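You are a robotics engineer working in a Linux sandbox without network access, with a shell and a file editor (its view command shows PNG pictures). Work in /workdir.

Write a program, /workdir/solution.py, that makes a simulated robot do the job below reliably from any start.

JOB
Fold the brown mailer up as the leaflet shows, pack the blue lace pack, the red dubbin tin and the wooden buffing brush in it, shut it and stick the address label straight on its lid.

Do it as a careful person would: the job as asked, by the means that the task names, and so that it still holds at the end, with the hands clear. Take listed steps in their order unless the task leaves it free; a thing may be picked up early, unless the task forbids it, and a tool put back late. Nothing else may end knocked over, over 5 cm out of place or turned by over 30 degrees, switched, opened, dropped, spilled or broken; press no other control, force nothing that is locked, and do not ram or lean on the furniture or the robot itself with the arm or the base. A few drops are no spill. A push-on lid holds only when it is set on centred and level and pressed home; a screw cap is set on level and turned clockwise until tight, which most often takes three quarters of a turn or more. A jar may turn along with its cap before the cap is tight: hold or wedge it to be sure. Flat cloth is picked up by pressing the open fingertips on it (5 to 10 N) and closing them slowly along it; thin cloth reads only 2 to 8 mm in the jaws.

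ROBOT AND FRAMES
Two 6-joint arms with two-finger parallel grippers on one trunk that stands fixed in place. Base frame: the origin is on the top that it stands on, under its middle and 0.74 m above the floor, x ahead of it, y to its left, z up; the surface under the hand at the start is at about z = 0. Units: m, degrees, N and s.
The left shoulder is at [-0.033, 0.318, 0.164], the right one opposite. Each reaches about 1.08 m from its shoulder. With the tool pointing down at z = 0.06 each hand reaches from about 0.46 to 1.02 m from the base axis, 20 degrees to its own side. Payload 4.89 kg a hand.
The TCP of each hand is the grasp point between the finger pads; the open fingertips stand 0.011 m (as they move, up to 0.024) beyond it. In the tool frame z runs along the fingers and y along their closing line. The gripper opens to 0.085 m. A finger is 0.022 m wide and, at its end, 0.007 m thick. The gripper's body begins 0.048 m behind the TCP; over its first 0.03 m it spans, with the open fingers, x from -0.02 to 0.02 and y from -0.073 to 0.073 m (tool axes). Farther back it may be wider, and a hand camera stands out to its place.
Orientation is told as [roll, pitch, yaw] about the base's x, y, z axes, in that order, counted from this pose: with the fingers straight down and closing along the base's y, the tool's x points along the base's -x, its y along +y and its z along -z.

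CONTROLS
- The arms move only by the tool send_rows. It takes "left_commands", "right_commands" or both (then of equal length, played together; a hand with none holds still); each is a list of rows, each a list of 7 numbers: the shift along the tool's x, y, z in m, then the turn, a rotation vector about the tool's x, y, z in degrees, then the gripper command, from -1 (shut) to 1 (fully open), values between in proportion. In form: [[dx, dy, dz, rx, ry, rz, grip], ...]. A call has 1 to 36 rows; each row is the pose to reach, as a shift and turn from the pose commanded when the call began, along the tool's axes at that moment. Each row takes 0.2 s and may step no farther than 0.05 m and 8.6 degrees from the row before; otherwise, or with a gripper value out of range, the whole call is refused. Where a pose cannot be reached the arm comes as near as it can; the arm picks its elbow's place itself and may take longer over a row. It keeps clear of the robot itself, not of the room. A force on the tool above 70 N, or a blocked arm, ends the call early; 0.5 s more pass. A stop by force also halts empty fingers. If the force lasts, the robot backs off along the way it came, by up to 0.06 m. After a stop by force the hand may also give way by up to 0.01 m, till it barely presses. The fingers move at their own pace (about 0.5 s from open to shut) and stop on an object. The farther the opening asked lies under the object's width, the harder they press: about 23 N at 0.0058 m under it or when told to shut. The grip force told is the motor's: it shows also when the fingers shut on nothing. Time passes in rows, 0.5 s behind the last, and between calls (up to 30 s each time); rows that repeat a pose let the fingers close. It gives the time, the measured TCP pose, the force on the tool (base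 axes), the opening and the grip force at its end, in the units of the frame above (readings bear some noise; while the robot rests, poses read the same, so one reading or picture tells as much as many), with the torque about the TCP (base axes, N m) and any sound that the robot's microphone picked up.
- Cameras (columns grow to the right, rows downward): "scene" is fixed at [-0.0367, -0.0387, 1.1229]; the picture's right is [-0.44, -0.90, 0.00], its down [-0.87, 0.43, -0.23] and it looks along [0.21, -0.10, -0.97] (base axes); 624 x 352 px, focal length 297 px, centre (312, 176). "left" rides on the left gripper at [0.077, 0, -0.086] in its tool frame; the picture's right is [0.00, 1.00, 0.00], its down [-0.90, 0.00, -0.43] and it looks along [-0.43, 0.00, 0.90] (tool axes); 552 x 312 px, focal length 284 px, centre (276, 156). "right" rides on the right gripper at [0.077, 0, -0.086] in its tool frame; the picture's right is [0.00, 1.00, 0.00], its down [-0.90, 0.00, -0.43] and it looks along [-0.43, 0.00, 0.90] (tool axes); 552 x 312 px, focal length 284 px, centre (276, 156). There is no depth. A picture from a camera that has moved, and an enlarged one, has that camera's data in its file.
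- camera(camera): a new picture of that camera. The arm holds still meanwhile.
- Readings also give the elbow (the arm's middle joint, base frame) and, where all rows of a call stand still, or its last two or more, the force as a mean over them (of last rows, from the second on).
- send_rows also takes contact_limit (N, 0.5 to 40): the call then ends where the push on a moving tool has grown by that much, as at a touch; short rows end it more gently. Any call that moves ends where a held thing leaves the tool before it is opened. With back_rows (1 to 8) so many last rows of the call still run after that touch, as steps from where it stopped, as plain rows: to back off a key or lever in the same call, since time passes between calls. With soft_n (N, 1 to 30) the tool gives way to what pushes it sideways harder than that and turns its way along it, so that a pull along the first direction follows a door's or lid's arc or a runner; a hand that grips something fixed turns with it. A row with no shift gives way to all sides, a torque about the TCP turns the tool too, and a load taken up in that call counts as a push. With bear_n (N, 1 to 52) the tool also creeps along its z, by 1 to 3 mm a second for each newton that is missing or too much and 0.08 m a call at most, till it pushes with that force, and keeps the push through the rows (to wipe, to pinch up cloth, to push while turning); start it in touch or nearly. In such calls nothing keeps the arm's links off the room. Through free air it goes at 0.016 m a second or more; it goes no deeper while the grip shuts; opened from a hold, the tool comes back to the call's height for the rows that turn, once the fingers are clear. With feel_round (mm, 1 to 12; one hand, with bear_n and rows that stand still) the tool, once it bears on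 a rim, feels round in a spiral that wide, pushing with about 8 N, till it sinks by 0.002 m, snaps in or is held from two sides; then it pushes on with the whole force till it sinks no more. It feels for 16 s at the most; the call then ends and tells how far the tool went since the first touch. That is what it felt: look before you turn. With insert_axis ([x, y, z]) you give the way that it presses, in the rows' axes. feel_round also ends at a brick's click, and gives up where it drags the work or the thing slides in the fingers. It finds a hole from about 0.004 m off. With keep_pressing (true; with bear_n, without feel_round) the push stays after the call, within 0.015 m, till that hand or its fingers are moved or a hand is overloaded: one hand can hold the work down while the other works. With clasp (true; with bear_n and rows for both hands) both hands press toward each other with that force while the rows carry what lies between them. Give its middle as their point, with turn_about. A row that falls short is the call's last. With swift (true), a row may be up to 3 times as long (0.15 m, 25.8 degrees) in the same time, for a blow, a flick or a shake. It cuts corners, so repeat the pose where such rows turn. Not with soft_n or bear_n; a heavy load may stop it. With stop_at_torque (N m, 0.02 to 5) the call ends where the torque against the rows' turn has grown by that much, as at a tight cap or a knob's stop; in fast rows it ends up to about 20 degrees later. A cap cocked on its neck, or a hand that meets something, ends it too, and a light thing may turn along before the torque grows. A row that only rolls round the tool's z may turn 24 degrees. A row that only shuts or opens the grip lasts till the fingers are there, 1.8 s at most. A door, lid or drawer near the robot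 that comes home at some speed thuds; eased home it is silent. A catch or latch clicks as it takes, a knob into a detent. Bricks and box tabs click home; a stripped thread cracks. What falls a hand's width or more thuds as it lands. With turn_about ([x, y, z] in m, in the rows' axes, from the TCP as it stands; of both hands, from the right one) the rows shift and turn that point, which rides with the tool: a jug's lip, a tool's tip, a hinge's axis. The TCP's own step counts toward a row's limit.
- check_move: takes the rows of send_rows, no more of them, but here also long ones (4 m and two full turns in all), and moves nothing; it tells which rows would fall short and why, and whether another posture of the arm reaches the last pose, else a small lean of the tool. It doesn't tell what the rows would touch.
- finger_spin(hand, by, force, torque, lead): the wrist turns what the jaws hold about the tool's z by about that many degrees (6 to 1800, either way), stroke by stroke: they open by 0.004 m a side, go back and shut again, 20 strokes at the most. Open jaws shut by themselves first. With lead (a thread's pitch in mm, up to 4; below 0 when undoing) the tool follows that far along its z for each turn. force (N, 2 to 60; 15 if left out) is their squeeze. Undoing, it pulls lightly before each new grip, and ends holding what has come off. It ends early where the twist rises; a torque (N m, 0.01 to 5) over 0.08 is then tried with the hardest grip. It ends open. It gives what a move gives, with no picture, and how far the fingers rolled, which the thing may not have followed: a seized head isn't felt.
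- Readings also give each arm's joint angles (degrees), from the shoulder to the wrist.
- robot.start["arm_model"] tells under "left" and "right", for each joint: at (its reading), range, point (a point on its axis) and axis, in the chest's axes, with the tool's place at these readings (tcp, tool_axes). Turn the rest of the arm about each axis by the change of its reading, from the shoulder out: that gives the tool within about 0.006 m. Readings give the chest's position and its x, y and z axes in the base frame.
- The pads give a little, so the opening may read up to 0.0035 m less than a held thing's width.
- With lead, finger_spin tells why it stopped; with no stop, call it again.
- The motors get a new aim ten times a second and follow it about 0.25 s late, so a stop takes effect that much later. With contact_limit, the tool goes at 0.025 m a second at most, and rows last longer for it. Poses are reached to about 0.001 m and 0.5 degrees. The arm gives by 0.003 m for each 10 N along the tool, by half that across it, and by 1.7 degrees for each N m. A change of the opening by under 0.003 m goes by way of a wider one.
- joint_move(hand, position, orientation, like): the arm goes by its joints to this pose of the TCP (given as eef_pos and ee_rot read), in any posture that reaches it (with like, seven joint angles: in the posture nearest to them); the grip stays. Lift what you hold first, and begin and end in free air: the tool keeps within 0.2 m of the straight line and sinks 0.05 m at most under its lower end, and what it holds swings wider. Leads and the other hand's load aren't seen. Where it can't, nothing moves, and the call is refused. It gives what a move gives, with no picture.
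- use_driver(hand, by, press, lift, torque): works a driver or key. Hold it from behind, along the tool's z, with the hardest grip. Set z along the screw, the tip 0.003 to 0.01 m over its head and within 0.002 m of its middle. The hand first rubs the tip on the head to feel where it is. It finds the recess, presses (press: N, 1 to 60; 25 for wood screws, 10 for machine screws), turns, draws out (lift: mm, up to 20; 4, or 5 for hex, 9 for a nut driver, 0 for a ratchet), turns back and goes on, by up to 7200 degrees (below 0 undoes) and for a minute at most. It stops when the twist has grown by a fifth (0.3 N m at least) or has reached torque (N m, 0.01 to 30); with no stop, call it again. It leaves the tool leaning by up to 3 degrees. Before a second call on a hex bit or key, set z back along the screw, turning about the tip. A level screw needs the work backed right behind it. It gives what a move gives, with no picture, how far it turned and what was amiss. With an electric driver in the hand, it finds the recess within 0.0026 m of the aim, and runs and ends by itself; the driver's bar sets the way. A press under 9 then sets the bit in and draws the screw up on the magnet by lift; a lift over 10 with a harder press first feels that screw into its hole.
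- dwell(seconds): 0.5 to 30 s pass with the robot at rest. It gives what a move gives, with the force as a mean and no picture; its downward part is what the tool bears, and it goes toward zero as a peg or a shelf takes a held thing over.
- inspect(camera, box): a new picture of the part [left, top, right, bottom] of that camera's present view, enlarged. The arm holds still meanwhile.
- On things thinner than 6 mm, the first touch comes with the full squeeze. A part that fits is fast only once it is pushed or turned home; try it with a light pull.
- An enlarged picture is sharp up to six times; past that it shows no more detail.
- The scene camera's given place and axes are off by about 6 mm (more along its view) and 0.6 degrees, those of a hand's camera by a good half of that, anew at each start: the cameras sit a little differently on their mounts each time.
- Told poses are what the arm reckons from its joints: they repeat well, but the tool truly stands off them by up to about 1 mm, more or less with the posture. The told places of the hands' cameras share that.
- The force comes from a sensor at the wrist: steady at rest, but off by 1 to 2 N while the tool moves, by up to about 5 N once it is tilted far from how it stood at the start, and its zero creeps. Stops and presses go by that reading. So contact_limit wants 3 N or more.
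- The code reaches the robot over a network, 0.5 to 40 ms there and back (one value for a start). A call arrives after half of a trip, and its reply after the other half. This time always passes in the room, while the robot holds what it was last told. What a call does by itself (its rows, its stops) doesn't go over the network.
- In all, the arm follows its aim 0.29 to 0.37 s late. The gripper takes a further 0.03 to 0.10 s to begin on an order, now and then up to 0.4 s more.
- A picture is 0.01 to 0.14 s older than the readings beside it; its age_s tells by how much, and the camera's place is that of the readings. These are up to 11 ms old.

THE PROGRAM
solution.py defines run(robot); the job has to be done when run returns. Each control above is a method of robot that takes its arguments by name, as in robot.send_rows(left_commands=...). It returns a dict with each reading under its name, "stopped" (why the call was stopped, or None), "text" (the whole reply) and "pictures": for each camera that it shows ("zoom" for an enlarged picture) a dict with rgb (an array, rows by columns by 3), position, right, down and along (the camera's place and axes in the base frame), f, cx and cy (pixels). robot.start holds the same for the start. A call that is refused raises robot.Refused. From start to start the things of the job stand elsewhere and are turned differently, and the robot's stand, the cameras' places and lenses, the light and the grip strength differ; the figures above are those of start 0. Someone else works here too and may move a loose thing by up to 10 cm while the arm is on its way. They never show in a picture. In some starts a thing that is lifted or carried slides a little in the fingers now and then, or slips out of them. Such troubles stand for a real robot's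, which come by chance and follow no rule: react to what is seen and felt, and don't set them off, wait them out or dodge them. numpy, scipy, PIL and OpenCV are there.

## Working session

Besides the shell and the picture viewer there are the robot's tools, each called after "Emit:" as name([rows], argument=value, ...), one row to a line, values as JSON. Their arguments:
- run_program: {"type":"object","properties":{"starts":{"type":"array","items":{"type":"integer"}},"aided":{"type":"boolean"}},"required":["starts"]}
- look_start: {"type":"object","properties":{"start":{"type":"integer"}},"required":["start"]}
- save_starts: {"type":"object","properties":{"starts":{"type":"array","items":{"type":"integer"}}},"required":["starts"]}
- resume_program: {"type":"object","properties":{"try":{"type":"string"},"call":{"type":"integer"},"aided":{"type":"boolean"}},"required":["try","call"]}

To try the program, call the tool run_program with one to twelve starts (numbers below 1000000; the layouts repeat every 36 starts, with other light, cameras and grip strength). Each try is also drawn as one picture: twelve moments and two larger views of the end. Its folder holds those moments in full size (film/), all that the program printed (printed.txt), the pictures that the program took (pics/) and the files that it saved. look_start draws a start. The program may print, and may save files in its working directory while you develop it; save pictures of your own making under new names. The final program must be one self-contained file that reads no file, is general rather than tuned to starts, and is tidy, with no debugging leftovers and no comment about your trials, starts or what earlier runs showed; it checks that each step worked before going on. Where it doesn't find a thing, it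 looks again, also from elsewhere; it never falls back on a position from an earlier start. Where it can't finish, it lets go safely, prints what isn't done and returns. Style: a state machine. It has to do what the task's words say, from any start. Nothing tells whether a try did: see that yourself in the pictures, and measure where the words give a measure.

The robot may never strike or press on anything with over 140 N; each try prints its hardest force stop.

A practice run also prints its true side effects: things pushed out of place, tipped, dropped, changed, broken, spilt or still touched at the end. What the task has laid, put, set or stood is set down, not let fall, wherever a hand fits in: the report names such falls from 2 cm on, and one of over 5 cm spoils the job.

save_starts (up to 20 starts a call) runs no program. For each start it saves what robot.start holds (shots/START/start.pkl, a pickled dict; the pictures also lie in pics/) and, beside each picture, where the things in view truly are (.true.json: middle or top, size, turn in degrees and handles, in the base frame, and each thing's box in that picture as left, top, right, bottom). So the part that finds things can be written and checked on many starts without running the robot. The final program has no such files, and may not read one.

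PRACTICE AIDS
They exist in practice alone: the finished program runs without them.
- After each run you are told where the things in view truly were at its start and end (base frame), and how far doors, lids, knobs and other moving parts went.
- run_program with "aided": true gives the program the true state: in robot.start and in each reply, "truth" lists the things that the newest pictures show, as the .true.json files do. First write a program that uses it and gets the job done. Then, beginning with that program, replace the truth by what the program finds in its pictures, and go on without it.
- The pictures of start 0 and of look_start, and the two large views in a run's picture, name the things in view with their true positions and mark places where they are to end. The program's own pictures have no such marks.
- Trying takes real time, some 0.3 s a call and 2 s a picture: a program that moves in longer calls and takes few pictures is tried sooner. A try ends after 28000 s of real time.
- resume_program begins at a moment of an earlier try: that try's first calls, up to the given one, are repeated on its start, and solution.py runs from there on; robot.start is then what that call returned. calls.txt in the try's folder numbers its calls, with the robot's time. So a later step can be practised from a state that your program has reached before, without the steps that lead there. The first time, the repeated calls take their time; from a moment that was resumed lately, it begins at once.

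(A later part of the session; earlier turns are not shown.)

```bash
cd /workdir; cat src/c_strokes.py
```

```text
# --------------------------------------------------------------------------
# What the hands do, in the mailer's frame
# --------------------------------------------------------------------------

class Stroke:
    """One hand's way through a step: named legs, each a list of (pose, finger gap).
    It begins and ends in free air. `bears` lists where it needs the table under it, and
    `fetch` is a stroke in the base frame by which the hand first gets what it brings."""

    def __init__(self, cost=0.0, bears=(), **legs):
        self.cost, self.bears, self.legs = cost, np.reshape(bears, (-1, 3)), legs
        self.hands, self.fetch = HANDS, None

    def after(self, fetch, hand, cost):
        stroke = self.changed(np.eye(4), cost=cost)
        stroke.hands, stroke.fetch = (hand,), fetch
        return stroke

    def only_presses(self):
        return list(self.legs) == ["come", "on", "leave"]

    def keys(self, names=None):
        return [key for name, leg in self.legs.items() if names is None or name in names for key in leg]

    def changed(self, before, after=np.eye(4), cost=0.0):
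        legs = {name: [(before @ T @ after, gap) for T, gap in leg] for name, leg in self.legs.items()}
        return Stroke(self.cost + cost, apply(before, self.bears), **legs)

    def on_side(self, s):
        """This stroke, laid out for the right side, on side s."""
        return self if s > 0 else self.changed(FLIP_X, FLIP_Y)

    def either_way(self, cost=0.0):
        """This stroke, and the same with the camera on the other side."""
        return [self, self.changed(np.eye(4), lying(0, 0, 180), cost)]


class Step:
    """The ways to do a step: strokes for the working hand and, for each job of the
    other hand, its strokes and the legs of the work that it lasts through (None for all).
    `changes` are the folds that the mailer goes through, by (leg, key) of the work."""

    def __init__(self, name, folds, work, changes, cost=0.0, **helps):
        self.name, self.work, self.cost, self.helps = name, work, cost, helps
        shapes = {moment: {**folds, **change} for moment, change in changes.items()}
        self.result = list(changes.values())[-1]
        self.before, self.boxes = standing_boxes([folds]), standing_boxes(shapes.values())
        self.moments = {moment: standing_boxes([shape]) for moment, shape in shapes.items()}
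        self.rims = [mailer_rim(shape) for shape in shapes.values()]

    def only(self, work):
        step = copy.copy(self)
        step.work = [work]
        return step


END = ("leave", -1)


def key(tip, camera, lean=0.0, toward=0.0, gap=0.0):
    return tool(tip, camera, lean, toward, gap), gap


def presses(x, y, camera, z=CARD, above=45.0, lean=0.0, toward=0.0, gap=OPEN):
    """Fingertips pressed on the card."""
    tip = np.array([x, y, z]) + bool(lean) * 11 * (sin(lean) * Z - cos(lean) * heading(toward))
    over, near, on = (key(tip + h * Z, camera, lean, toward, gap) for h in (above, 8, 0))
    return Stroke(2 * lean, (x, y, 0), come=[over, near], on=[on], leave=[near, over]).either_way()


def front_pinches(places, roll=0, bears=(), heel=185, height=44):
    """The front wall taken from above at these (x, lean along it), to tip the mailer's
    right side up by `roll` about a line that lies `heel` from its middle."""
    strokes = []
    for x, lean in places:
        over, astride, down = (key((x, y, z), 0, lean, 0, 60) for y, z in ((-68, 100), (-68, 60), (-58.9, height)))
        legs = dict(come=[over, astride, down], shut=[(down[0], 0.0)])
        if roll:
            legs["tip"] = [(hinge((-heel * np.sign(roll), 0, 0), Y, -roll) @ down[0], 0.0)]
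        strokes += Stroke(2 * abs(lean), bears, **legs, leave=[astride, over]).either_way()
    return strokes


def edge_pushes(x, y, outward, z, rim):
    """Fingers that push an edge at (x, y), and the frames that the mailer goes through then.
    Open fingers push it straight on. Pushed off its middle by shut fingers, it swings about a
    point on the other side of its middle, the farther off the more its weight is spread."""
    middle, along = rim.mean(0) * (1, 1, 0), heading(outward + 90)
    lever, spread = ((x, y, 0) - middle) @ along, 0.87 * np.mean(norm(rim[rim[:, 2] < CARD] - middle) ** 2)
    if x * y:
        gap, motion = 0.0, hinge(middle - spread / lever * along, Z, 10 * np.sign(lever) * np.arange(8))
    else:
        gap, motion = 75.0, pose(np.outer(-20 * np.arange(8), heading(outward)))
    over, near, on, push, off = (key((x, y, z + up) + out * heading(outward), outward, gap=gap)
                                 for out, up in ((22, 45), (22, 8), (22, 0), (11, 0), (22, 3)))
    stroke = Stroke(0, (x, y, 0), come=[over, near], on=[on], push=[push], leave=[off, over])
    return [(way, motion[None]) for way in stroke.either_way()]


CREEP = 0.84  # the share of their way that the card follows pressed fingertips


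def slides(x, y):
    """Fingertips that press on the card at (x, y) and draw it any way; it trails a little behind them."""
    shifts = np.array([np.outer(18 * np.arange(8), heading(way)) for way in range(0, 360, 30)])
    turns = np.cross((x, y - 66, 0), shifts)[..., 2] / 3300
    return [(stroke, pose(shifts) @ hinge((x, y, 0), Z, turns)) for stroke in presses(x, y, 90 * (x == 0), gap=0.0)]


def shoves(folds):
    """The ways to move the flat blank or the shut box: (stroke, the motions that it can give)."""
    if folds:
        edges = [(x, 60.5 * s, 90 * s, 50) for x in (-80, 0, 80) for s in (-1, 1)] + [(105, 0, 0, 50), (-105, 0, 180, 50)]
        places = []
    else:
        right = [(88, 280, 0), (152, 176, -37), (225, 54.5, 90), (225, -54.5, 270), (154, -95, 0)]
        edges = [(0, -135.5, 270, 0), (0, 321, 90, 0)]
        edges += [(s * x, y, 90 - s * (90 - outward), 0) for x, y, outward in right for s in (1, -1)]
        places = [(0, 235), (0, -95), (220, 0), (-220, 0)]
    return ([shove for edge in edges for shove in edge_pushes(*edge, mailer_rim(folds))]
            + [shove for place in places for shove in slides(*place)])


def drag_grips(folds):
    """The holds for the half-made box: a pinch on its front wall, and a press on a flat side flap."""
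    flaps = [220 * s for side, s in SIDES.items() if f"{side} outer wall" not in folds]
    return front_pinches([(-65, 0), (65, 0)], height=54) + [grip for x in flaps for grip in presses(x, 0, 0, gap=0.0)]


def under_panel(crease, outward, angle, radius, below):
    """A point on the outer side of a panel that is folded up by angle."""
    along, up = cos(angle) * outward + sin(angle) * Z, cos(angle) * Z - sin(angle) * outward
    return np.asarray(crease, float) + radius * along - below * up


def front_wall_steps(folds):
    """One fingertip lifts the edge a little by friction and hands it over to the flank of the
    other. Both then fold the wall well past upright, so that it springs back to nearly upright."""
    def flanks(first, second):
        """The hand with its two fingers' leading corners at these (y, z)."""
        (y, z), (dy, dz) = np.add(first, second) / 2, np.subtract(first, second)
        turn = rot(Z, atan2(dy, 56)) @ rot(Y, -atan2(dz, 56))
        return pose((55, y, z), turn) @ tool((0, -11, 0), 270, gap=50), 50.0

    def level(y, z):
        return flanks((y, z), (y, z))

    def behind(angle, radius=58):
        return level(*under_panel((0, -58.9, 1.5), -Y, angle, radius, 1.5)[1:])

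    edge = -135.5
    stroke = Stroke(
        bears=(55, -100, 0),
        come=[level(-110, 45), level(-85, 10)],
        on=[level(-85, CARD)],
        aside=[level(-85, 10), flanks((edge - 8, 10), (edge - 15, 11)), flanks((edge - 8, 2), (edge - 15, 3))],
        lift=[flanks((edge + a, za), (edge + b, zb)) for a, za, b, zb in
              ((-7, 0, -14, 1), (5, 0, -2, 1), (5, 0, -2, 1), (5, 4, -2, 1), (5, 9, -2, 1), (5, 9, 5, 1),
               (-1, 9, 7, 1), (0, 9, 8, 9))],
        fold=[level(-58.9 - 70 * cos(a) - 1.5 * sin(a), 75 * sin(a) - 7) for a in (15, 25, 35, 45, 55, 65)]
        + [behind(a) for a in (75, 90, 105, 120, 132, 143)] + [behind(154, 56)],
        leave=[behind(a) for a in (120, 95, 70, 55)] + [behind(58, 115)])
    work = [s.on_side(side) for side in (1, -1) for s in stroke.either_way()]
    hold = [s for x in (-45, 45) for lean in (0, 18) for s in presses(x, 36, 90, lean=lean, toward=90)]
    return [Step("front wall", folds, work, {("fold", 1): {"front wall": 20}, END: {"front wall": 80}}, hold=(hold, None))]


def behind_lid(toward, x, angle, radius):
    """The shut fingers, leaning toward a heading, with their flank against the outer side of
    the back wall or of what is in line with it."""
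    late = min(angle / 60, 1)
    toward, lean = toward + late * (max(toward, 60) - toward), max(40 - angle / 3, 15)
    corner = under_panel((x + late * (40 - x), 58.9, 1.5), Y, angle, radius, 1.5)
    return key(corner + 11 * (cos(lean) * heading(toward) - sin(lean) * Z), toward + 180, lean, toward)


LID_EDGE = ((90, 50, 246), (45, 70, 243), (0, 72, 226))  # heading, x and radius of a finger under it


def lid_lifting_steps(folds):
    """One hand tips the blank, and the other gets under the tuck flap. With the floor held
    down, it then swings the lid and the back wall up as far as the holding hand lets it."""
    work = []
    for toward, x, radius in LID_EDGE:
        under, gap = behind_lid(toward, x, 4, radius)
        work += Stroke(
            come=[(shifted(under, d * heading(toward) + h * Z), gap) for d, h in ((32, 30), (30, 0), (0, 0))],
            rest=[behind_lid(toward, x, 5, radius)],
            lift=[behind_lid(toward, x, a, min(radius, 246 - a / 6)) for a in (15, 30, 45, 60, 75, 88, 100)],
            leave=[behind_lid(toward, x, a, r) for a, r in ((80, 235), (60, 238), (42, 240), (24, 243), (26, 300))],
        ).either_way()
    floor = [presses(x, -15, 270, above=100, lean=12, toward=270)[0] for x in (-40, 40)]
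    changes = {moment: {"back wall": a} for moment, a in
               ((("lift", 0), 15), (("lift", 3), 60), (("lift", 6), 96), (END, 40))}
    return [Step("lift lid", folds, [w.on_side(s) for w in work], changes, floor=(floor, ("rest", "lift", "leave")),
                 tip=(front_pinches([(-45, 0), (45, 0), (-45 * s, -20 * s)], 11 * s,
                                    [(-150 * s, 205, 0), (-200 * s, 0, 0)]), ("come", "rest")))
            for s in (1, -1)]


def back_wall_steps(folds):
    """With a side flap held down, the back wall is swung well past upright."""
    work = []
    for toward, x, radius in LID_EDGE:
        def at(*places):
            return [behind_lid(toward, x, *place) for place in places]

        low = max(folds["back wall"] - 18, 6)
        work += Stroke(
            come=at((low, 300), (low, radius)),
            fold=at(*[(a, min(radius, 232)) for a in (42, 60, 78, 95) if a > low],
                    (112, 225), (124, 195), (132, 140), (136, 66), (147, 64), (160, 62)),
            leave=at((134, 68), (128, 140), (120, 200), (108, 235), (90, 245), (74, 250), (72, 295)),
        ).either_way()
    hold = [presses(x, y, 0, lean=lean, gap=60)[0].on_side(s) for s in (1, -1)
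            for x, y, lean in ((222, 0, 0), (200, 0, 25), (150, -10, 45))]
    changes = {moment: {"back wall": a} for moment, a in ((("fold", -6), 110), (("fold", -1), 140), (END, 81))}
    return [Step("back wall", folds, [w.on_side(s) for w in work for s in (1, -1)], changes, hold=(hold, None))]


def side_steps(folds, side):
    """One hand holds the front wall upright. The other sweeps both ears round with a leaning
    finger, stands the back wall up by its wing, gets under the side flap, raises it, rolls the
    inner wall over with one finger and squeezes it home against the outer wall.
    Where there is no room for all of it, the ears are done by themselves."""
    def leaning(x, y, z, toward=0):
        return key((x, y, z), toward - 90, 48, toward)

    def ear(end):
        def at(angle, radius, toward):
            half_finger = 11 * abs(cos(angle + toward)) + 5 * abs(sin(angle + toward))
            x, y, _ = (100, 59, 0) + radius * heading(-angle) + (1.5 + half_finger) * heading(90 - angle)
            return leaning(x, end * y, 18, end * toward)

        return [leaning(195, end * 115, 40, end * 15), leaning(146, end * 112, 18, end * 15),
                at(0, 46, 15), at(20, 43, 12), at(45, 36, 5), at(70, 34, 0), at(95, 34, -5), at(120, 34, -15),
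                at(145, 36, -25), at(165, 38, -30), at(180, 38, -30), at(180, 38, -30), at(180, 38, -30),
                at(140, 36, -22), at(100, 34, -8), at(60, 36, 0), leaning(185, 0, 40)]

    def raising(angle, radius, lean):
        return key(under_panel((103.3, -10, 1.5), X, angle, radius, 8), 270, lean, 0)

    def rolling(angle, outer):
        x, z = 96.6 - 48 * sin(angle) + 1.5 * cos(angle), 78.5 + 48 * cos(angle) + 1.5 * sin(angle)
        return key(((x + outer) / 2, -6, z), 270, gap=outer - x)

    s, second = SIDES[side], f"{OTHER[side]} inner wall" in folds
    ears = dict(come=[leaning(205, -115, 60, -15)], ears=ear(-1) + ear(1))
    wall = dict(
        stand=[leaning(*place) for place in ((205, 135, 120), (143, 135, 136), (143, 60, 140), (200, 55, 135))
               if not second],
        beside=[leaning(295, -10, 70), leaning(288, -10, 10)],
        under=[leaning(243, -10, 10), raising(14, 140, 45)],
        lift=[raising(a, 143 - a / 5, 55 - a / 2) for a in (28, 42, 56, 70, 84, 96)],
        roll=[rolling(25, 105), rolling(50, 112), rolling(75, 112), rolling(95, 109)]
        + [rolling(a, 106) for a in (115, 135, 150, 162)] + [key((100, -6, 35), 270, gap=12.5)],
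        sink=[key((100, -6, 14), 270, gap=12.5)],
        leave=[key((100, -6, z), 270, gap=35) for z in (14, 110)])
    turned = {f"{side} {name}": 90 for name in SIDE_PANELS[:2]}
    changes = {("lift", k): {**turned, f"{side} outer wall": a} for k, a in ((0, 20), (2, 56), (5, 90))}
    changes[END] = {f"{side} {name}": 90 for name in SIDE_PANELS}
    places = [(-40 * s, 0), (-65 * s, 0), (-45 * s, -20 * s)]
    tip = front_pinches(places, 9 * s, [(-95 * s, 0, 0)], 105) if second else front_pinches(places, 7 * s, [(-200 * s, 0, 0)])
    if all(name in folds for name in turned):
        stroke = Stroke(bears=(90, 0, 0), come=[leaning(230, 20, 100)], **wall)
        return [Step("side", folds, [stroke.on_side(s)], changes, hold=(tip, None))]
    return [Step("side", folds, [Stroke(bears=(90, 0, 0), **ears, **wall).on_side(s)], changes, hold=(tip, None)),
            Step("side", folds, [Stroke(**ears, leave=[leaning(215, 0, 70)]).on_side(s)], {END: turned}, 400,
                 hold=(front_pinches(places), None))]


def wing_steps(folds, side):
    """One finger sweeps a wing round, and the other backs the lid for the last of the way."""
    def fingers(x, front, back):
        return key((x, (front + back) / 2, 143), 180, 65, 0, back - front)

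    def at(angle, back):
        x, y, _ = (92.3, 59, 0) + 45 * heading(-angle) + 1.5 * heading(90 - angle)
        return fingers(x + 4.6, y - 7 * (angle < 90), back)

    stroke = Stroke(
        come=[fingers(195, 95, 125)],
        fold=[fingers(142, 90, 120), at(0, 95), at(30, 85), at(60, 80), at(90, 78), at(115, 74), at(135, 68),
              at(158, 60.5)],
        leave=[at(120, 78), at(85, 80), fingers(135, 15, 80)])
    s = SIDES[side]
    hold = front_pinches([(-30 * s, 0), (-55 * s, 0), (-45 * s, -20 * s)])
    return [Step("wing", folds, [stroke.on_side(s)], {END: {f"{side} lid wing": 90}}, hold=(hold, None))]


def shutting_steps(folds):
    """The hand creases the tuck flap in a pinch. Astride the lid's corner, one finger then
    guides the flap in behind the front wall while the other brings the lid down."""
    def stroke(x):
        def point(lid, tuck, beyond, off):
            """The point that far beyond the flap's crease, and off the card's outer side."""
            poses = panel_poses({"back wall": 90, "lid": lid, "tuck flap": tuck})
            return apply(poses["tuck flap" if beyond > 0 else "lid"], (x, 250.5 + beyond, -off))

        def pinch(lid, tuck, beyond=32.0, gap=0.0):
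            return key(point(lid, tuck, beyond, -1.5), 180, lid + tuck, 270, gap)

        def front_at(tip, lean, gap):
            return key(tip + rot(X, lean) @ Y * gap / 2, 180, lean, 270, gap)

        def astride(lid, tuck, beyond=47.0):
            front = point(lid, tuck, beyond, 0)
            span = point(lid, tuck, -55, 0) - front
            return front_at(front, atan2(span[2], span[1]), norm(span))

        def closing(lid, lean, off=0.0):
            return front_at(point(lid, 0, -55, off) - rot(X, lean) @ Y * 80, lean, 80)

        return Stroke(
            abs(x),
            come=[pinch(-2, 0, 100, 60)],
            take=[(pinch(-3, 0)[0], 60.0)],
            crease=[pinch(-3, a) for a in (0, 16, 32, 48, 64)],
            ease=[pinch(-3, a) for a in (48, 33)],
            over=[pinch(-3, 33, 85, 30), front_at(point(0, 33, 80, 30), 0, 60), front_at(point(0, 33, 57, 20), -10, 75)],
            guide=[front_at(point(lid, tuck, beyond, off), lean, 75) for lid, tuck, beyond, off, lean in
                   ((2, 36, 56, 5, -10), (8, 58, 54, 2, -10), (14, 78, 53, 0, -10), (26, 90, 51, 0, -5))]
            + [astride(*angles) for angles in 
               ((39, 97), (45, 110), (49, 118), (58, 118), (69, 117, 39))],
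            close=[closing(80, 16), closing(90, 12, -3)],
            leave=[closing(90, 12, 55)])

    work = [way for x in (0, -40) for way in stroke(x).either_way()]
    return [Step("shut", folds, [way.on_side(s) for way in work], {END: {"lid": 90, "tuck flap": 90}},
                 hold=([rim_press().on_side(s)], None)) for s in (1, -1)]


def rim_press():
    """Fingertips pressed on the top of a side wall, clear of the lid's way."""
    over, near, on = (key((x, -5, z), 0, 24, 0, gap=70) for x, z in ((135, 125), (106.5, 88), (106.5, 77.5)))
    return Stroke(0, (90, 0, 0), come=[over, near], on=[on], leave=[near, over])


def goods_grip(name):
    return tool((0, 0, 7), 270, 12, 270, GOODS[name][0])


def goods_picks(name):
    """One of the goods taken across its width, in its own frame. Taken a little askew, it turns into line."""
    grip, wide = goods_grip(name), GOODS[name][0] + 26
    stroke = Stroke(come=[(shifted(grip, 70 * Z), wide), (grip, wide)], leave=[(shifted(grip, 55 * Z), 0.0)])
    if name == "dubbin tin":
        return [stroke.changed(lying(0, 0, turn)) for turn in range(0, 360, 30)]
    return [stroke.changed(lying(0, 0, turn + askew), cost=8 * abs(askew)) for turn in (0, 180) for askew in (0, -12, 12)]


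def goods_placing(name):
    """The hand is too wide to stand upright beside a side wall, so there it leans to the middle."""
    width, (x, y) = GOODS[name][0], PACKED_AT[name]
    s = np.sign(x) * (abs(x) > 30)
    down = pose((x, y, CARD + 0.5)) @ hinge((-s * width / 2, 0, 0), Y, -22 * s) @ goods_grip(name)
    over, low = (shifted(down, (-inward * s, -min(y, 5), up)) for inward, up in ((14, 105), (8, 14)))
    return Stroke(bears=(x, y, 0), come=[(over, 0.0), (low, 0.0)], down=[(down, 0.0)],
                  leave=[(T, width + 7) for T in (down, shifted(down, (-5 * s, 0, 18)), over)])


def label_pinch(aside, camera, bend, rolls=(0, 0, 0), up=0.0):
    """A pinch on the label's free right corner, in the label's frame, with that corner
    bent up and each third of the label's width rolled up."""
    toward = 270 + aside
    T = hinge((0, -LABEL[1] / 6, 0), X, -bend) @ tool((38, -31 - abs(aside) / 12, 0), toward + camera, 90, toward)
    for x, roll in zip(LABEL[0] * np.array([1, -1, -3]) / 6, -np.diff(rolls, append=0)):
        T = hinge((x, 0, 0), Y, -roll) @ T
    return shifted(T, up * Z), 0.0


def label_peel(aside, camera, bend):
    """The label holds fast when pulled flat, so it is peeled off the feeder from one side."""
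    pinch, out = label_pinch(aside, camera, bend)[0], heading(270 + aside)
    return Stroke(
        3 * abs(aside) + 2 * bend,
        come=[(shifted(pinch, shift), 40.0) for shift in (45 * out + 15 * Z, 28 * out, 0 * out)],
        peel=[label_pinch(aside, camera, bend + 3, rolls) for rolls in ((18, 0, 0), (18, 20, 0), (18, 30, 30))],
        leave=[label_pinch(aside, camera, bend + 3, (10, 30, 30), 85)])


def label_lay(aside, camera):
    """The label is let down flat but for its pinched corner; then the finger is peeled off the glue."""
    steep = 50 + abs(aside) / 4
    laid, opening = label_pinch(aside, camera, steep)[0], np.array([0, sin(steep), cos(steep)])
    return Stroke(
        come=[label_pinch(aside, camera, 35, up=100)],
        lay=[label_pinch(aside, camera, 35, up=12), (laid, 0.0)],
        free=[(shifted(laid, opening * gap / 2), gap) for gap in (0.0, 24.0)],
        leave=[(shifted(laid, shift), 24.0) for shift in (12 * opening - (0, 20, -2), (0, -18, 50))])


def label_holds(side, place):
    """Fingertips pressed on the label's side away from its pinched corner."""
    return [stroke.on_side(side).changed(place) for lean, toward in ((0, 0), (20, 90), (20, 180))
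            for stroke in presses(-28, 14, toward, 0, 50, lean, toward, 0.0)]


def smoothing_steps(folds):
    """The fingertips dab the label down all over."""
    x, y, z = LABEL_AT
    dabs = [(0, 0), (0, 31), (0, -31), (60, 0), (60, 33), (60, -33)]
    stroke = Stroke(bears=(x, y, 0), come=[key((x, y, z + 50), 90)],
                    dabs=[key((x, y + dy, z), 90, gap=gap) for gap, dy in dabs],
                    leave=[key((x, y, z + 50), 90, gap=60)])
    crosswise = stroke.changed(hinge(LABEL_AT, Z, 90))
    return [Step("smooth", folds, stroke.either_way() + crosswise.either_way(), {END: {"smoothing": True}})]
```

```bash
cd /workdir; cat src/d_plan.py
```

```text
# --------------------------------------------------------------------------
# Planning
# --------------------------------------------------------------------------

TIGHT, ROOMY = 6.0, 30.0  # the least clearance taken, and one beyond which more is no better
MAST = [Box(np.eye(4), (-48, -48, 0), (48, 48, 70)), Box(np.eye(4), (-95, -32, 65), (85, 32, 118)),
        Box(pose((0, 0, 100), rot(Y, -9.6)), (-22, -22, 0), (22, 22, 1000))]
CEILING = 690.0  # the arms stay under any shelf over the table
FOOT_RADIUS, SHOULDER_SWEEP = 70.0, 225.0

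# The feeder's frame is under the middle of its label, and the leaflet's under the middle of its lower edge.
BOARD_TOP, FEEDER_TOP, LEAFLET_FACE = 9.0, 75.3, pose(axes=rot(X, 60.5))
BLOCKS = {
    "leaflet": Box(LEAFLET_FACE, (-210, -80, -170), (210, 305, 0)),
    "board": Box(np.eye(4), (-70, -135, 0), (70, 135, 29)),
    "feeder": Box(np.eye(4), (-60, -16, 0), (60, 95, FEEDER_TOP)),
    "label": Box(np.eye(4), (-50, -47, -7), (50, 46, 1)),
    **{name: Box(np.eye(4), (-x / 2, -y / 2, 0), (x / 2, y / 2, z)) for name, (x, y, z) in GOODS.items()},
}


def inside(bounds, points):
    """How far points are inside the lowest and highest x and y."""
    x, y = points[..., 0], points[..., 1]
    (x0, y0), (x1, y1) = np.float32(bounds)
    return np.minimum(np.minimum(x - x0, x1 - x), np.minimum(y - y0, y1 - y))


class Room:
    """What is known of the things on the table."""

    def __init__(self):
        self.mailer = None
        self.folds, self.angles = {}, {}  # what the steps so far have done, and the creases' angles as last seen
        self.frames, self.blocks = {}, {}  # of the other things, by name
        self.table = np.zeros((2, 2))  # its lowest and highest x and y
        self.walls = np.zeros((2, 2))  # the same for the space that the arms may use
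        self.tight = TIGHT  # it grows where the robot won't go as near as that
        self.headroom = 0.0  # the hands keep above this while the table is not known

    def put(self, name, spot):
        """Notes where a thing is."""
        if name == "mailer":
            self.mailer = lying(*spot[:3])
            return
        self.frames[name] = lying(*spot, self.level_at(spot) if name in GOODS else FEEDER_TOP * (name == "label"))
        self.blocks[name] = BLOCKS[name].moved(self.frames[name])
        if name == "feeder":
            self.put("label", spot)

    def level_at(self, spot):
        """The height of what a loose thing lies on here: the mailer's floor, the board or the table."""
        for frame, half, level in ((self.mailer, (95, 59), CARD), (self.frames["board"], (70, 135), BOARD_TOP)):
            if (np.abs(apply(inv(frame), (*spot[:2], 0))[:2]) < half).all():
                return level
        return 0.0

    def card(self):
        shape = {**self.folds, **{name: angle for name, angle in self.angles.items()
                                  if abs(angle - self.folds.get(name, 0)) > 12}}
        return [] if self.mailer is None else mailer_boxes(self.mailer, [self.folds, shape])

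    def arm_gap(self, balls, ignore=()):
        """An arm's distance from itself, the walls, the table and all that stands on it but the mailer."""
        boxes = MAST + [box for name, box in self.blocks.items() if name not in ignore]
        gaps = np.minimum(box_distance(boxes, balls), inside(self.walls, balls))
        heights = balls[..., LINKS, 2]
        gaps[..., LINKS] = np.minimum(gaps[..., LINKS], np.minimum(heights, CEILING - heights))
        if self.headroom:
            gaps[..., WRIST_ON] = np.minimum(gaps[..., WRIST_ON], balls[..., WRIST_ON, 2] - self.headroom)
        return np.nan_to_num(np.minimum(own_gap(balls), (gaps - ARM_RADII)[..., MOVING].min(-1)), nan=-np.inf)

    def travel_gap(self, hand, q, gap, other, boxes, load=None):
        """The clearance of an arm on its way, with a load (balls in the tool's frame, radius)."""
        T, balls = arm_shape(hand, q, gap)
        moving, radii = balls[..., MOVING, :], ARM_RADII[MOVING]
        clear = np.minimum(self.arm_gap(balls), arms_gap(balls, other))
        clear = np.minimum(clear, np.minimum(box_gap(boxes, moving, radii), (moving[..., 2] - radii).min(-1)))
        if load is not None:
            held, radii = np.float32(apply(T, load[0])), np.full(len(load[0]), load[1])
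            boxes = boxes + MAST + list(self.blocks.values())
            for each in (box_gap(boxes, held, radii), ball_gap(held, radii, other, ARM_RADII),
                         ball_gap(held, radii, balls[..., :19, :], ARM_RADII[:19]), (held[..., 2] - radii).min(-1),
                         inside(self.table, held).min(-1)):
                clear = np.minimum(clear, each)
        return clear

    def on_table(self, frames, points, margin):
        return (inside(self.table, apply(frames, points)) > margin).all(-1)

    def mailer_gap(self, frames, rim):
        """For the mailer at each of these frames: its clearance, and how much of
        it lies flat in the slit under the robot's feet."""
        points = np.float32(apply(frames, rim))
        feet = np.minimum(np.hypot(points[..., 0] - SHOULDER[0], np.abs(points[..., 1]) + SHOULDER[1]) - FOOT_RADIUS,
                          box_distance(MAST, points))
        gap = np.minimum(box_distance(self.blocks.values(), points), inside(self.walls, points)).min(-1)
        raised = rim[:, 2] > 2 * CARD
        if raised.any():
            gap = np.minimum(gap, feet[..., raised].min(-1))
        steady = self.on_table(frames, rim.mean(0)[None], 45) & self.on_table(frames, np.zeros((1, 3)), 15)
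        return np.where(steady, gap, -np.inf), (feet <= 5).mean(-1)


def swings_freely(hand, frames, rim):
    """Whether an arm's shoulder can swing past the mailer, at each of these frames."""
    tall = apply(frames, rim[rim[:, 2] > 95])[..., :2]
    return (norm(tall - SWUNG_AWAY[hand][0, :2]) > SHOULDER_SWEEP).all(-1)


def stroke_balls(room, hand, frames, keys, boxes=(), ignore=(), slack=0.0):
    """An arm's balls along keys, given in each of these frames, and its least clearance.
    The blocks `boxes`, given in the same frame as the keys, count for all but the gripper."""
    balls = np.zeros((len(frames), len(keys), len(ARM), 3), np.float32)
    clear = np.full(len(frames), -np.inf)
    if not len(frames):
        return balls, clear
    q = joints(hand, frames[:, None] @ np.array([T for T, _ in keys]), slack)
    reached = np.isfinite(q).all((1, 2)) & (np.abs(np.diff(q, axis=1)) < 100).all((1, 2))
    if reached.any():
        balls[reached] = shape = arm_shape(hand, q[reached], np.array([gap for _, gap in keys]))[1]
        local = apply(np.float32(inv(frames[reached]))[:, None], shape[..., LINKS, :])
        clear[reached] = np.minimum(room.arm_gap(shape, ignore), box_gap(boxes, local, ARM_RADII[LINKS])).min(1)
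    return balls, clear


def thinned(keys):
    """The keys that differ enough from the one before to be worth checking."""
    kept = keys[:1]
    for T, gap in keys[1:]:
        if norm(apply(T, [(0, 0, 0), (80, 0, -HAND)]) - apply(kept[-1][0], [(0, 0, 0), (80, 0, -HAND)])).max() > 35:
            kept.append((T, gap))
    return kept + keys[-1:]


def cramp(clear, least):
    """The cost of a small clearance, in mm of dragging."""
    return np.where(clear >= least, np.interp(clear, (0, 18, ROOMY), (600, 144, 0)), np.inf)


class Way:
    """A step with the hands chosen for it and their strokes."""

    def __init__(self, step, hand, work, helps):
        self.step, self.hand, self.helper, self.work, self.helps = step, hand, OTHER[hand], work, helps
        self.legs, self.begun, self.taken = work.legs, False, None  # taken: the legs by which the hand got its load


def rate_work(room, step, hand, work, frames, least):
    """The working arm's balls and its clearance, for the mailer at each frame."""
    balls, clear = stroke_balls(room, hand, frames, thinned(work.keys()), step.before)
    fits = np.flatnonzero(clear >= least)
    clear[fits[np.isnan(joints(hand, frames[fits, None] @ np.array([T for T, _ in work.keys()]))).any((1, 2))]] = -np.inf
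    for (leg, k), boxes in step.moments.items():
        fits = clear >= least
        clear[fits] = np.minimum(clear[fits], stroke_balls(room, hand, frames[fits], [work.legs[leg][k]], boxes)[1])
    fits = clear >= least
    if work.fetch:
        fetching = stroke_balls(room, hand, np.eye(4)[None], work.fetch.keys())[0]
        local = apply(inv(frames[fits])[:, None], fetching[..., WRIST_ON, :])
        clear[fits] = np.minimum(clear[fits], box_gap(step.before, local, ARM_RADII[WRIST_ON]).min(1))
    if not step.helps:
        clear[fits] = np.minimum(clear[fits], arms_gap(balls[fits], SWUNG_AWAY[OTHER[hand]]).min(1))
    return balls, clear


def rate_step(room, steps, frames, least, limit=np.inf):
    """For the mailer at each frame: the cost of the best way among these steps, and that way."""
    best, ways = np.zeros(len(frames)) + limit, [None] * len(frames)
    for step in steps:
        gaps, buried = zip(*(room.mailer_gap(frames, rim) for rim in step.rims))
        place_cost = step.cost + cramp(np.min(gaps, 0), least) / 2 + 1500 * np.max(buried, 0)
        for hand in HANDS:
            place_cost[~swings_freely(hand, frames, step.rims[-1])] += 100 if step.helps else np.inf
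        for hand in HANDS:
            works = [work for work in step.work if hand in work.hands]
            index = np.flatnonzero((place_cost < best) & bool(works))
            floor, holds = place_cost[index], {}
            for job, (strokes, during) in step.helps.items():
                holds[job] = [stroke_balls(room, OTHER[hand], frames[index], thinned(stroke.keys()[:-2]),
                                           step.before if during else step.boxes) for stroke in strokes]
                for stroke, (_, clear) in zip(strokes, holds[job]):
                    clear[~room.on_table(frames[index], stroke.bears, 20)] = -np.inf
                floor = floor + cramp(np.max([clear for _, clear in holds[job]], 0), least)
            for work in works:
                rows = np.flatnonzero((floor + work.cost < best[index]) & room.on_table(frames[index], work.bears, 8))
                if not len(rows):
                    continue
                balls, clear = rate_work(room, step, hand, work, frames[index[rows]], least)
                cost, picks = place_cost[index[rows]] + work.cost + cramp(clear, least), {}
                for job, (strokes, during) in step.helps.items():
                    alive = np.flatnonzero(cost < best[index[rows]])
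                    near = stroke_balls(room, hand, frames[index[rows[alive]]], thinned(work.keys(during)))[0] \
                        if during else balls[alive]
                    costs = np.full((len(strokes), len(rows)), np.inf)
                    for k, (held, clear) in enumerate(holds[job]):
                        held, clear = held[rows[alive]], clear[rows[alive]]
                        fits = cramp(clear, least) + strokes[k].cost < costs[:, alive].min(0)
                        for working, moment in ((near, -1), (near if during else near[:, [0, -1]], 0)):
                            clear[fits] = np.minimum(clear[fits], arms_gap(working[fits], held[fits, moment, None]).min(1))
                            fits &= clear >= least
                        costs[k, alive[fits]] = cramp(clear[fits], least) + strokes[k].cost
                    cost, picks[job] = cost + costs.min(0), [strokes[k] for k in costs.argmin(0)]
                for k in np.flatnonzero(cost < best[index[rows]]):
                    best[index[rows[k]]] = cost[k]
                    ways[index[rows[k]]] = Way(step, hand, work, {job: picks[job][k] for job in picks})
    return np.where([way is None for way in ways], np.inf, best), ways


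def rate_fetch(room, hand, stroke, ignore):
    """The cost of a stroke, given in the base frame, on a thing that stays where it is."""
    balls, clear = stroke_balls(room, hand, np.eye(4)[None], stroke.keys(), ignore=ignore)
    return float(cramp(min(clear[0], arms_gap(balls, SWUNG_AWAY[OTHER[hand]]).min()), TIGHT)) + stroke.cost


def folding_steps(room, folds):
    """The steps that may come next on the way from the blank to the open box."""
    if "front wall" not in folds:
        return front_wall_steps(folds)
    if "back wall" not in folds:
        return lid_lifting_steps(folds)
    if folds["back wall"] < 60:
        return back_wall_steps(folds)
    return [step for side in SIDES if f"{side} inner wall" not in folds for step in side_steps(folds, side)]


def packing_steps(room, folds):
    """The step that packs the next of the goods."""
    for name in GOODS:
        if name not in folds:
            picks = [stroke.changed(room.frames[name]) for stroke in goods_picks(name)]
            fetches = [min(((pick, hand, rate_fetch(room, hand, pick, ("board", name))) for pick in picks),
                           key=lambda fetch: fetch[2]) for hand in HANDS]
            return [Step("pack", folds, [goods_placing(name).after(*fetch) for fetch in fetches], {END: {name: True}})]
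    return []


def label_steps(room, folds):
    """The label may be taken by either free corner, and read from the front or else from the back."""
    steps = []
    for s in (1, -1):
        options = []
        for hand, aside, camera, bend in itertools.product(HANDS, (0, 30, -25, 60), (90, -90), (12, 35)):
            peel = label_peel(aside, camera, bend).on_side(s).changed(room.frames["label"])
            options.append((rate_fetch(room, hand, peel, ("label", "feeder")), hand, peel, aside, camera))
        for turn in (0, 180):
            goal = lying(*LABEL_AT[:2], turn, LABEL_AT[2])
            lays = [label_lay(aside, camera).on_side(s).changed(goal).after(peel, hand, cost)
                    for cost, hand, peel, aside, camera in sorted(options, key=lambda option: option[0])[:6]]
            steps.append(Step("label", folds, lays, {END: {"label": True}}, 4 * turn,
                              hold=(label_holds(s, goal), ("free", "leave"))))
    return steps


def closing_steps(room, folds):
    """The steps that may come next on the way from the packed box to the labelled parcel."""
    wings = [step for side in SIDES if f"{side} lid wing" not in folds for step in wing_steps(folds, side)]
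    if wings or "lid" not in folds:
        return wings or shutting_steps(folds)
    if "label" not in folds:
        return label_steps(room, folds)
    return [] if "smoothing" in folds else smoothing_steps(folds)


def in_parts(function, frames, size=1500):
    return np.concatenate([function(frames[k:k + size]) for k in range(0, len(frames), size)], -1)


CELL = np.array([20.0, 20.0, 12.0])  # of the grid of the mailer's places and turns
NEW_GRIP = 120.0


def grip_fits(room, hand, stroke, frames, rim, boxes, berth=12):
    """Whether a hand can keep its hold on the mailer at each of these frames.
    Close to the arm's own foot, fingertips that press while they move would jam."""
    balls, clear = stroke_balls(room, hand, frames, stroke.legs["come"][-1:], boxes, slack=(12 - berth) / 2)
    fits = (clear > berth) & room.on_table(frames, stroke.bears, 25 + berth) & swings_freely(OTHER[hand], frames, rim)
    if stroke.only_presses():
        fits &= norm(apply(frames, stroke.bears[0])[:, :2] - SWUNG_AWAY[hand][0, :2]) > 430
    fits[fits] = arms_gap(balls[fits], SWUNG_AWAY[OTHER[hand]]).min(1) > berth
    return fits


def toll(gap, buried):
    """How many times a stretch of the mailer's way counts where it is tight."""
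    return 1 + 6 * buried + np.clip(ROOMY - gap, 0, ROOMY) / 5


class DragMap:
    """The spots of a grid, and what it costs to drag the mailer there by its front wall.
    It sets out from any of the spots `sources`, each at its own cost."""

    def __init__(self, room, folds, sources, costs):
        self.grips = list(itertools.product(HANDS, drag_grips(folds)))
        boxes, rim, here = standing_boxes([folds]), mailer_rim(folds), sources[costs.argmin()]
        low = np.minimum(sources[:, :2].min(0), (100, -450)) - 60
        high = np.maximum(sources[:, :2].max(0), (room.table[1, 0] - 80, 450)) + 60
        first = np.append(np.floor((low - here[:2]) / CELL[:2]), 0).astype(int)
        shape = (*np.ceil((high - low) / CELL[:2]).astype(int) + 1, round(360 / CELL[2]))
        cells = np.indices(shape).reshape(3, -1).T
        self.spots, count = here + (cells + first) * CELL, len(cells)
        number = np.full(np.add(shape, (1, 1, 0)), -1)
        number[tuple(cells.T)] = np.arange(count)

        def numbers(places):
            return number[tuple((places.astype(int) % number.shape).T)]

        starts = numbers(np.round((sources - here) / CELL) - first)
        gap, buried = in_parts(lambda frames: np.array(room.mailer_gap(frames, rim)), lying(*self.spots.T))
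        free = gap >= np.clip(gap[starts].min() - 1, 0, TIGHT + 4)
        free[starts] = True

        # Layer 0 of the graph is the mailer let go of. Each grip has a layer above it; then come the sources.
        self.first_source = (len(self.grips) + 1) * count
        entries = self.first_source + np.arange(len(starts))
        root = entries[-1] + 1
        edges = [(np.full(len(starts), root), entries, costs + 1), (entries, starts, np.ones(len(starts)))]
        for layer, grip in enumerate(self.grips, 1):
            fits = free.copy()
            fits[free] = in_parts(lambda frames: grip_fits(room, *grip, frames, rim, boxes), lying(*self.spots[free].T))
            cell, fee = np.flatnonzero(fits), np.full(fits.sum(), NEW_GRIP / 2)
            edges += [(cell, layer * count + cell, fee), (layer * count + cell, cell, fee)]
            sliding = grip[1].only_presses()
            for move in filter(any, itertools.product((-1, 0, 1), (-1, 0, 1), (0,) if sliding else (-1, 0, 1))):
                beside = numbers(cells[cell] + move)
                a, b = (each[fits[beside] & (beside >= 0)] for each in (cell, beside))
                length = norm(move * CELL * (0.5, 0.5, 1.25)) * toll(gap[b], buried[b]) * (1 + sliding)
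                edges.append((layer * count + a, layer * count + b, length))
        a, b, length = map(np.concatenate, zip(*edges))
        cost, self.before = dijkstra(sparse.csr_matrix((length, (a, b)), (root + 1,) * 2), True, root, True)
        self.cost = cost[:count]

    def way_to(self, goal):
        """The source that a spot is reached from, and the first haul (hand, stroke, frames) or None."""
        nodes = [goal]
        while nodes[0] < self.first_source:
            nodes.insert(0, self.before[nodes[0]])
        layers, cells = np.divmod(nodes[2:], len(self.spots))
        haul = None
        if layers.any():
            spots = self.spots[cells[:layers.argmin()]]
            spots[:, 2] = np.unwrap(spots[:, 2], period=360)
            spots[1:-1] = (spots[:-2] + 2 * spots[1:-1] + spots[2:]) / 4
            hand, stroke = self.grips[layers[0] - 1]
            haul = hand, stroke, lying(*spots[:9 if stroke.only_presses() else None].T)
        return nodes[0] - self.first_source, haul


class ShoveTree:
    """The same for the flat blank and the shut box, which have no wall to take hold of:
    the spots that a few shoves in a row take them to. Later shoves are given more room."""

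    def __init__(self, room, folds, sources, costs):
        self.room, self.boxes, self.rim = room, standing_boxes([folds]), mailer_rim(folds)
        self.spots, self.cost, self.ways = sources, costs, [(k, None) for k in range(len(costs))]
        options = list(itertools.product(HANDS, shoves(folds)))
        newest = np.argsort(costs)[:200]
        for berth in (12, 18, 20, 20, 20, 20, 20)[:3 if folds else None]:
            spots, costs, ways = [self.spots], [self.cost], list(self.ways)
            for hand, (stroke, motions) in options:
                for rows, frames, cost in self.outcomes(hand, stroke, motions, newest, berth):
                    spots.append(spot_of(frames[:, -1]))
                    costs.append(cost)
                    ways += [(self.ways[row][0], self.ways[row][1] or (hand, stroke, way)) for row, way in zip(rows, frames)]
            spots, costs = np.vstack(spots), np.concatenate(costs)
            order = np.argsort(costs)
            kept = order[np.unique(np.round(spots[order] / CELL), axis=0, return_index=True)[1]]
            newest = np.flatnonzero(kept >= len(self.ways))
            newest = np.random.default_rng(0).permutation(newest)[:250]
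            self.spots, self.cost, self.ways = spots[kept], costs[kept], [ways[k] for k in kept]

    def outcomes(self, hand, stroke, motions, rows, berth):
        """For each length of a shove: the rows that it can set out from, the mailer's frames and the costs."""
        def fits(frames):
            return grip_fits(self.room, hand, stroke, frames, self.rim, self.boxes, berth)

        rows = rows[fits(lying(*self.spots[rows].T))]
        frames = (lying(*self.spots[rows].T)[:, None, None] @ motions).reshape(-1, *motions.shape[1:])
        least = np.clip(self.room.mailer_gap(frames[:, 0], self.rim)[0] - 1, 0, berth)
        rows = np.repeat(rows, len(motions))
        cost = self.cost[rows] + NEW_GRIP * (1 + stroke.only_presses() / 2)
        for k in range(1, motions.shape[1]):
            gap, buried = self.room.mailer_gap(frames[:, k], self.rim)
            cost, alive = cost + 12 * toll(gap, buried), (gap >= least) & fits(frames[:, k])
            rows, frames, least, cost = rows[alive], frames[alive], least[alive], cost[alive]
            if not len(rows):
                return
            yield rows, frames[:, :k + 1], cost

    def way_to(self, goal):
        return self.ways[goal]


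def hauls(room, folds, sources=None, costs=np.zeros(1)):
    kind = DragMap if "front wall" in folds and "lid" not in folds else ShoveTree
    return kind(room, folds, spot_of(room.mailer)[None] if sources is None else sources, costs)


def rate_spots(room, steps, spots, fares, slack=0.0, best=np.inf):
    """The cost of getting to each spot and doing one of the steps there, and the ways.
    Spots that cost more than the best one by over `slack` are left out."""
    costs, ways = np.full(len(fares), np.inf), np.empty(len(fares), object)
    order = np.argsort(fares)
    for k in range(0, len(order), 500):
        rows = order[k:k + 500][fares[order[k:k + 500]] < best + slack]
        if not len(rows):
            break
        costs[rows], ways[rows] = rate_step(room, steps, lying(*spots[rows].T), room.tight + 4, best + slack - fares[rows])
        costs[rows] += fares[rows]
        best = min(best, costs[rows].min())
    return costs, ways


def spot_distance(a, b):
    return norm(wrap(a - b, np.array([1e9, 1e9, 360])) * (1, 1, 2.5))


def plan_ahead(room, next_steps, folds, slack, *sources):
    """Finds places for all the steps of a stage, so that none leads into a dead end.
    Returns the source set out from and a list of (a step's result, its spot), or None."""
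    groups = [list(group) for _, group in itertools.groupby(next_steps(room, folds), lambda step: step.result)]
    if not groups:
        return sources[1].argmin(), []
    reach, options = hauls(room, folds, *sources), []
    for steps in groups:
        best = min((costs.min() for costs, _ in options), default=np.inf)
        options.append((rate_spots(room, steps, reach.spots, reach.cost, slack, best)[0], steps[0].result))
    for costs, result in sorted(options, key=lambda option: option[0].min()):
        rows = np.flatnonzero(np.isfinite(costs))
        found = len(rows) and plan_ahead(room, next_steps, {**folds, **result}, slack, reach.spots[rows], costs[rows])
        if found:
            row = rows[found[0]]
            return reach.way_to(row)[0], [(result, reach.spots[row])] + found[1]
    return None


def plan_step(room, steps, content, aim=None):
    """Returns the next haul toward where one of the steps can be done, near the spot `aim`, or
    else the way to do it here. The mailer stays where it is if that costs under `content`."""
    def detour(spots):
        return 0 if aim is None else 10 * np.maximum(spot_distance(spots, aim) - 20, 0)

    (best,), (way,) = rate_step(room, steps, room.mailer[None], room.tight)
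    best += detour(spot_of(room.mailer))
    if best >= content:
        reach = hauls(room, room.folds)
        costs = rate_spots(room, steps, reach.spots, reach.cost + detour(reach.spots), best=best)[0]
        if costs.min() < best - 10:
            return reach.way_to(costs.argmin())[1], None
    if way is None:
        raise Trouble("there is no room for the hands")
    return None, way


def joint_line(a, b):
    return np.linspace(a, b, int((np.abs(b - a) / (2, 2, 2, 4, 4, 7)).max()) + 2)


def find_route(gap_at, start, goal, berth):
    """Joint angles from start to goal that keep clear, or None. Two trees are grown toward each other."""
    ends = np.array([start, goal])
    end_gaps = gap_at(ends)
    scale = np.array([1, 1, 1, 0.6, 0.6, 0.25])

    def clear_part(a, b):
        line = joint_line(a, b)
        wanted = np.minimum((end_gaps - 2 + berth / 44 * norm((line[:, None] - ends) * scale)).min(1), berth)
        return line[:np.argmin(np.append(gap_at(line) >= wanted, False))]

    def joined(a, b):
        return len(clear_part(a, b)) == len(joint_line(a, b))

    def grow(tree, target):
        branch = min(tree, key=lambda each: norm((each[-1] - target) * scale))
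        part = clear_part(branch[-1], target)
        if len(part) > 1:
            tree.append(branch + [part[-1]])
        return len(part) > 1

    chance = np.random.default_rng(0)
    trees = [[start]], [[goal]]
    for attempt in range(250):
        if joined(trees[0][-1][-1], trees[1][-1][-1]):
            break
        spread = min(10 + attempt / 2, 50) * chance.normal(size=6)
        target = np.clip(start + chance.uniform() * (goal - start) + spread - (0, 10, 5, 0, 0, 0), *JOINT_RANGE.T)
        if grow(trees[attempt % 2], target):
            grow(trees[1 - attempt % 2], trees[attempt % 2][-1][-1])
    else:
        return None
    corners = trees[0][-1] + trees[1][-1][::-1]
    route = np.vstack([joint_line(a, b) for a, b in zip(corners, corners[1:])])
    for _ in range(60 * (len(corners) > 2)):
        i, j = np.sort(chance.integers(len(route), size=2))
        if joined(route[i], route[j]):
            route = np.vstack([route[:i], joint_line(route[i], route[j]), route[j + 1:]])
    return route
```

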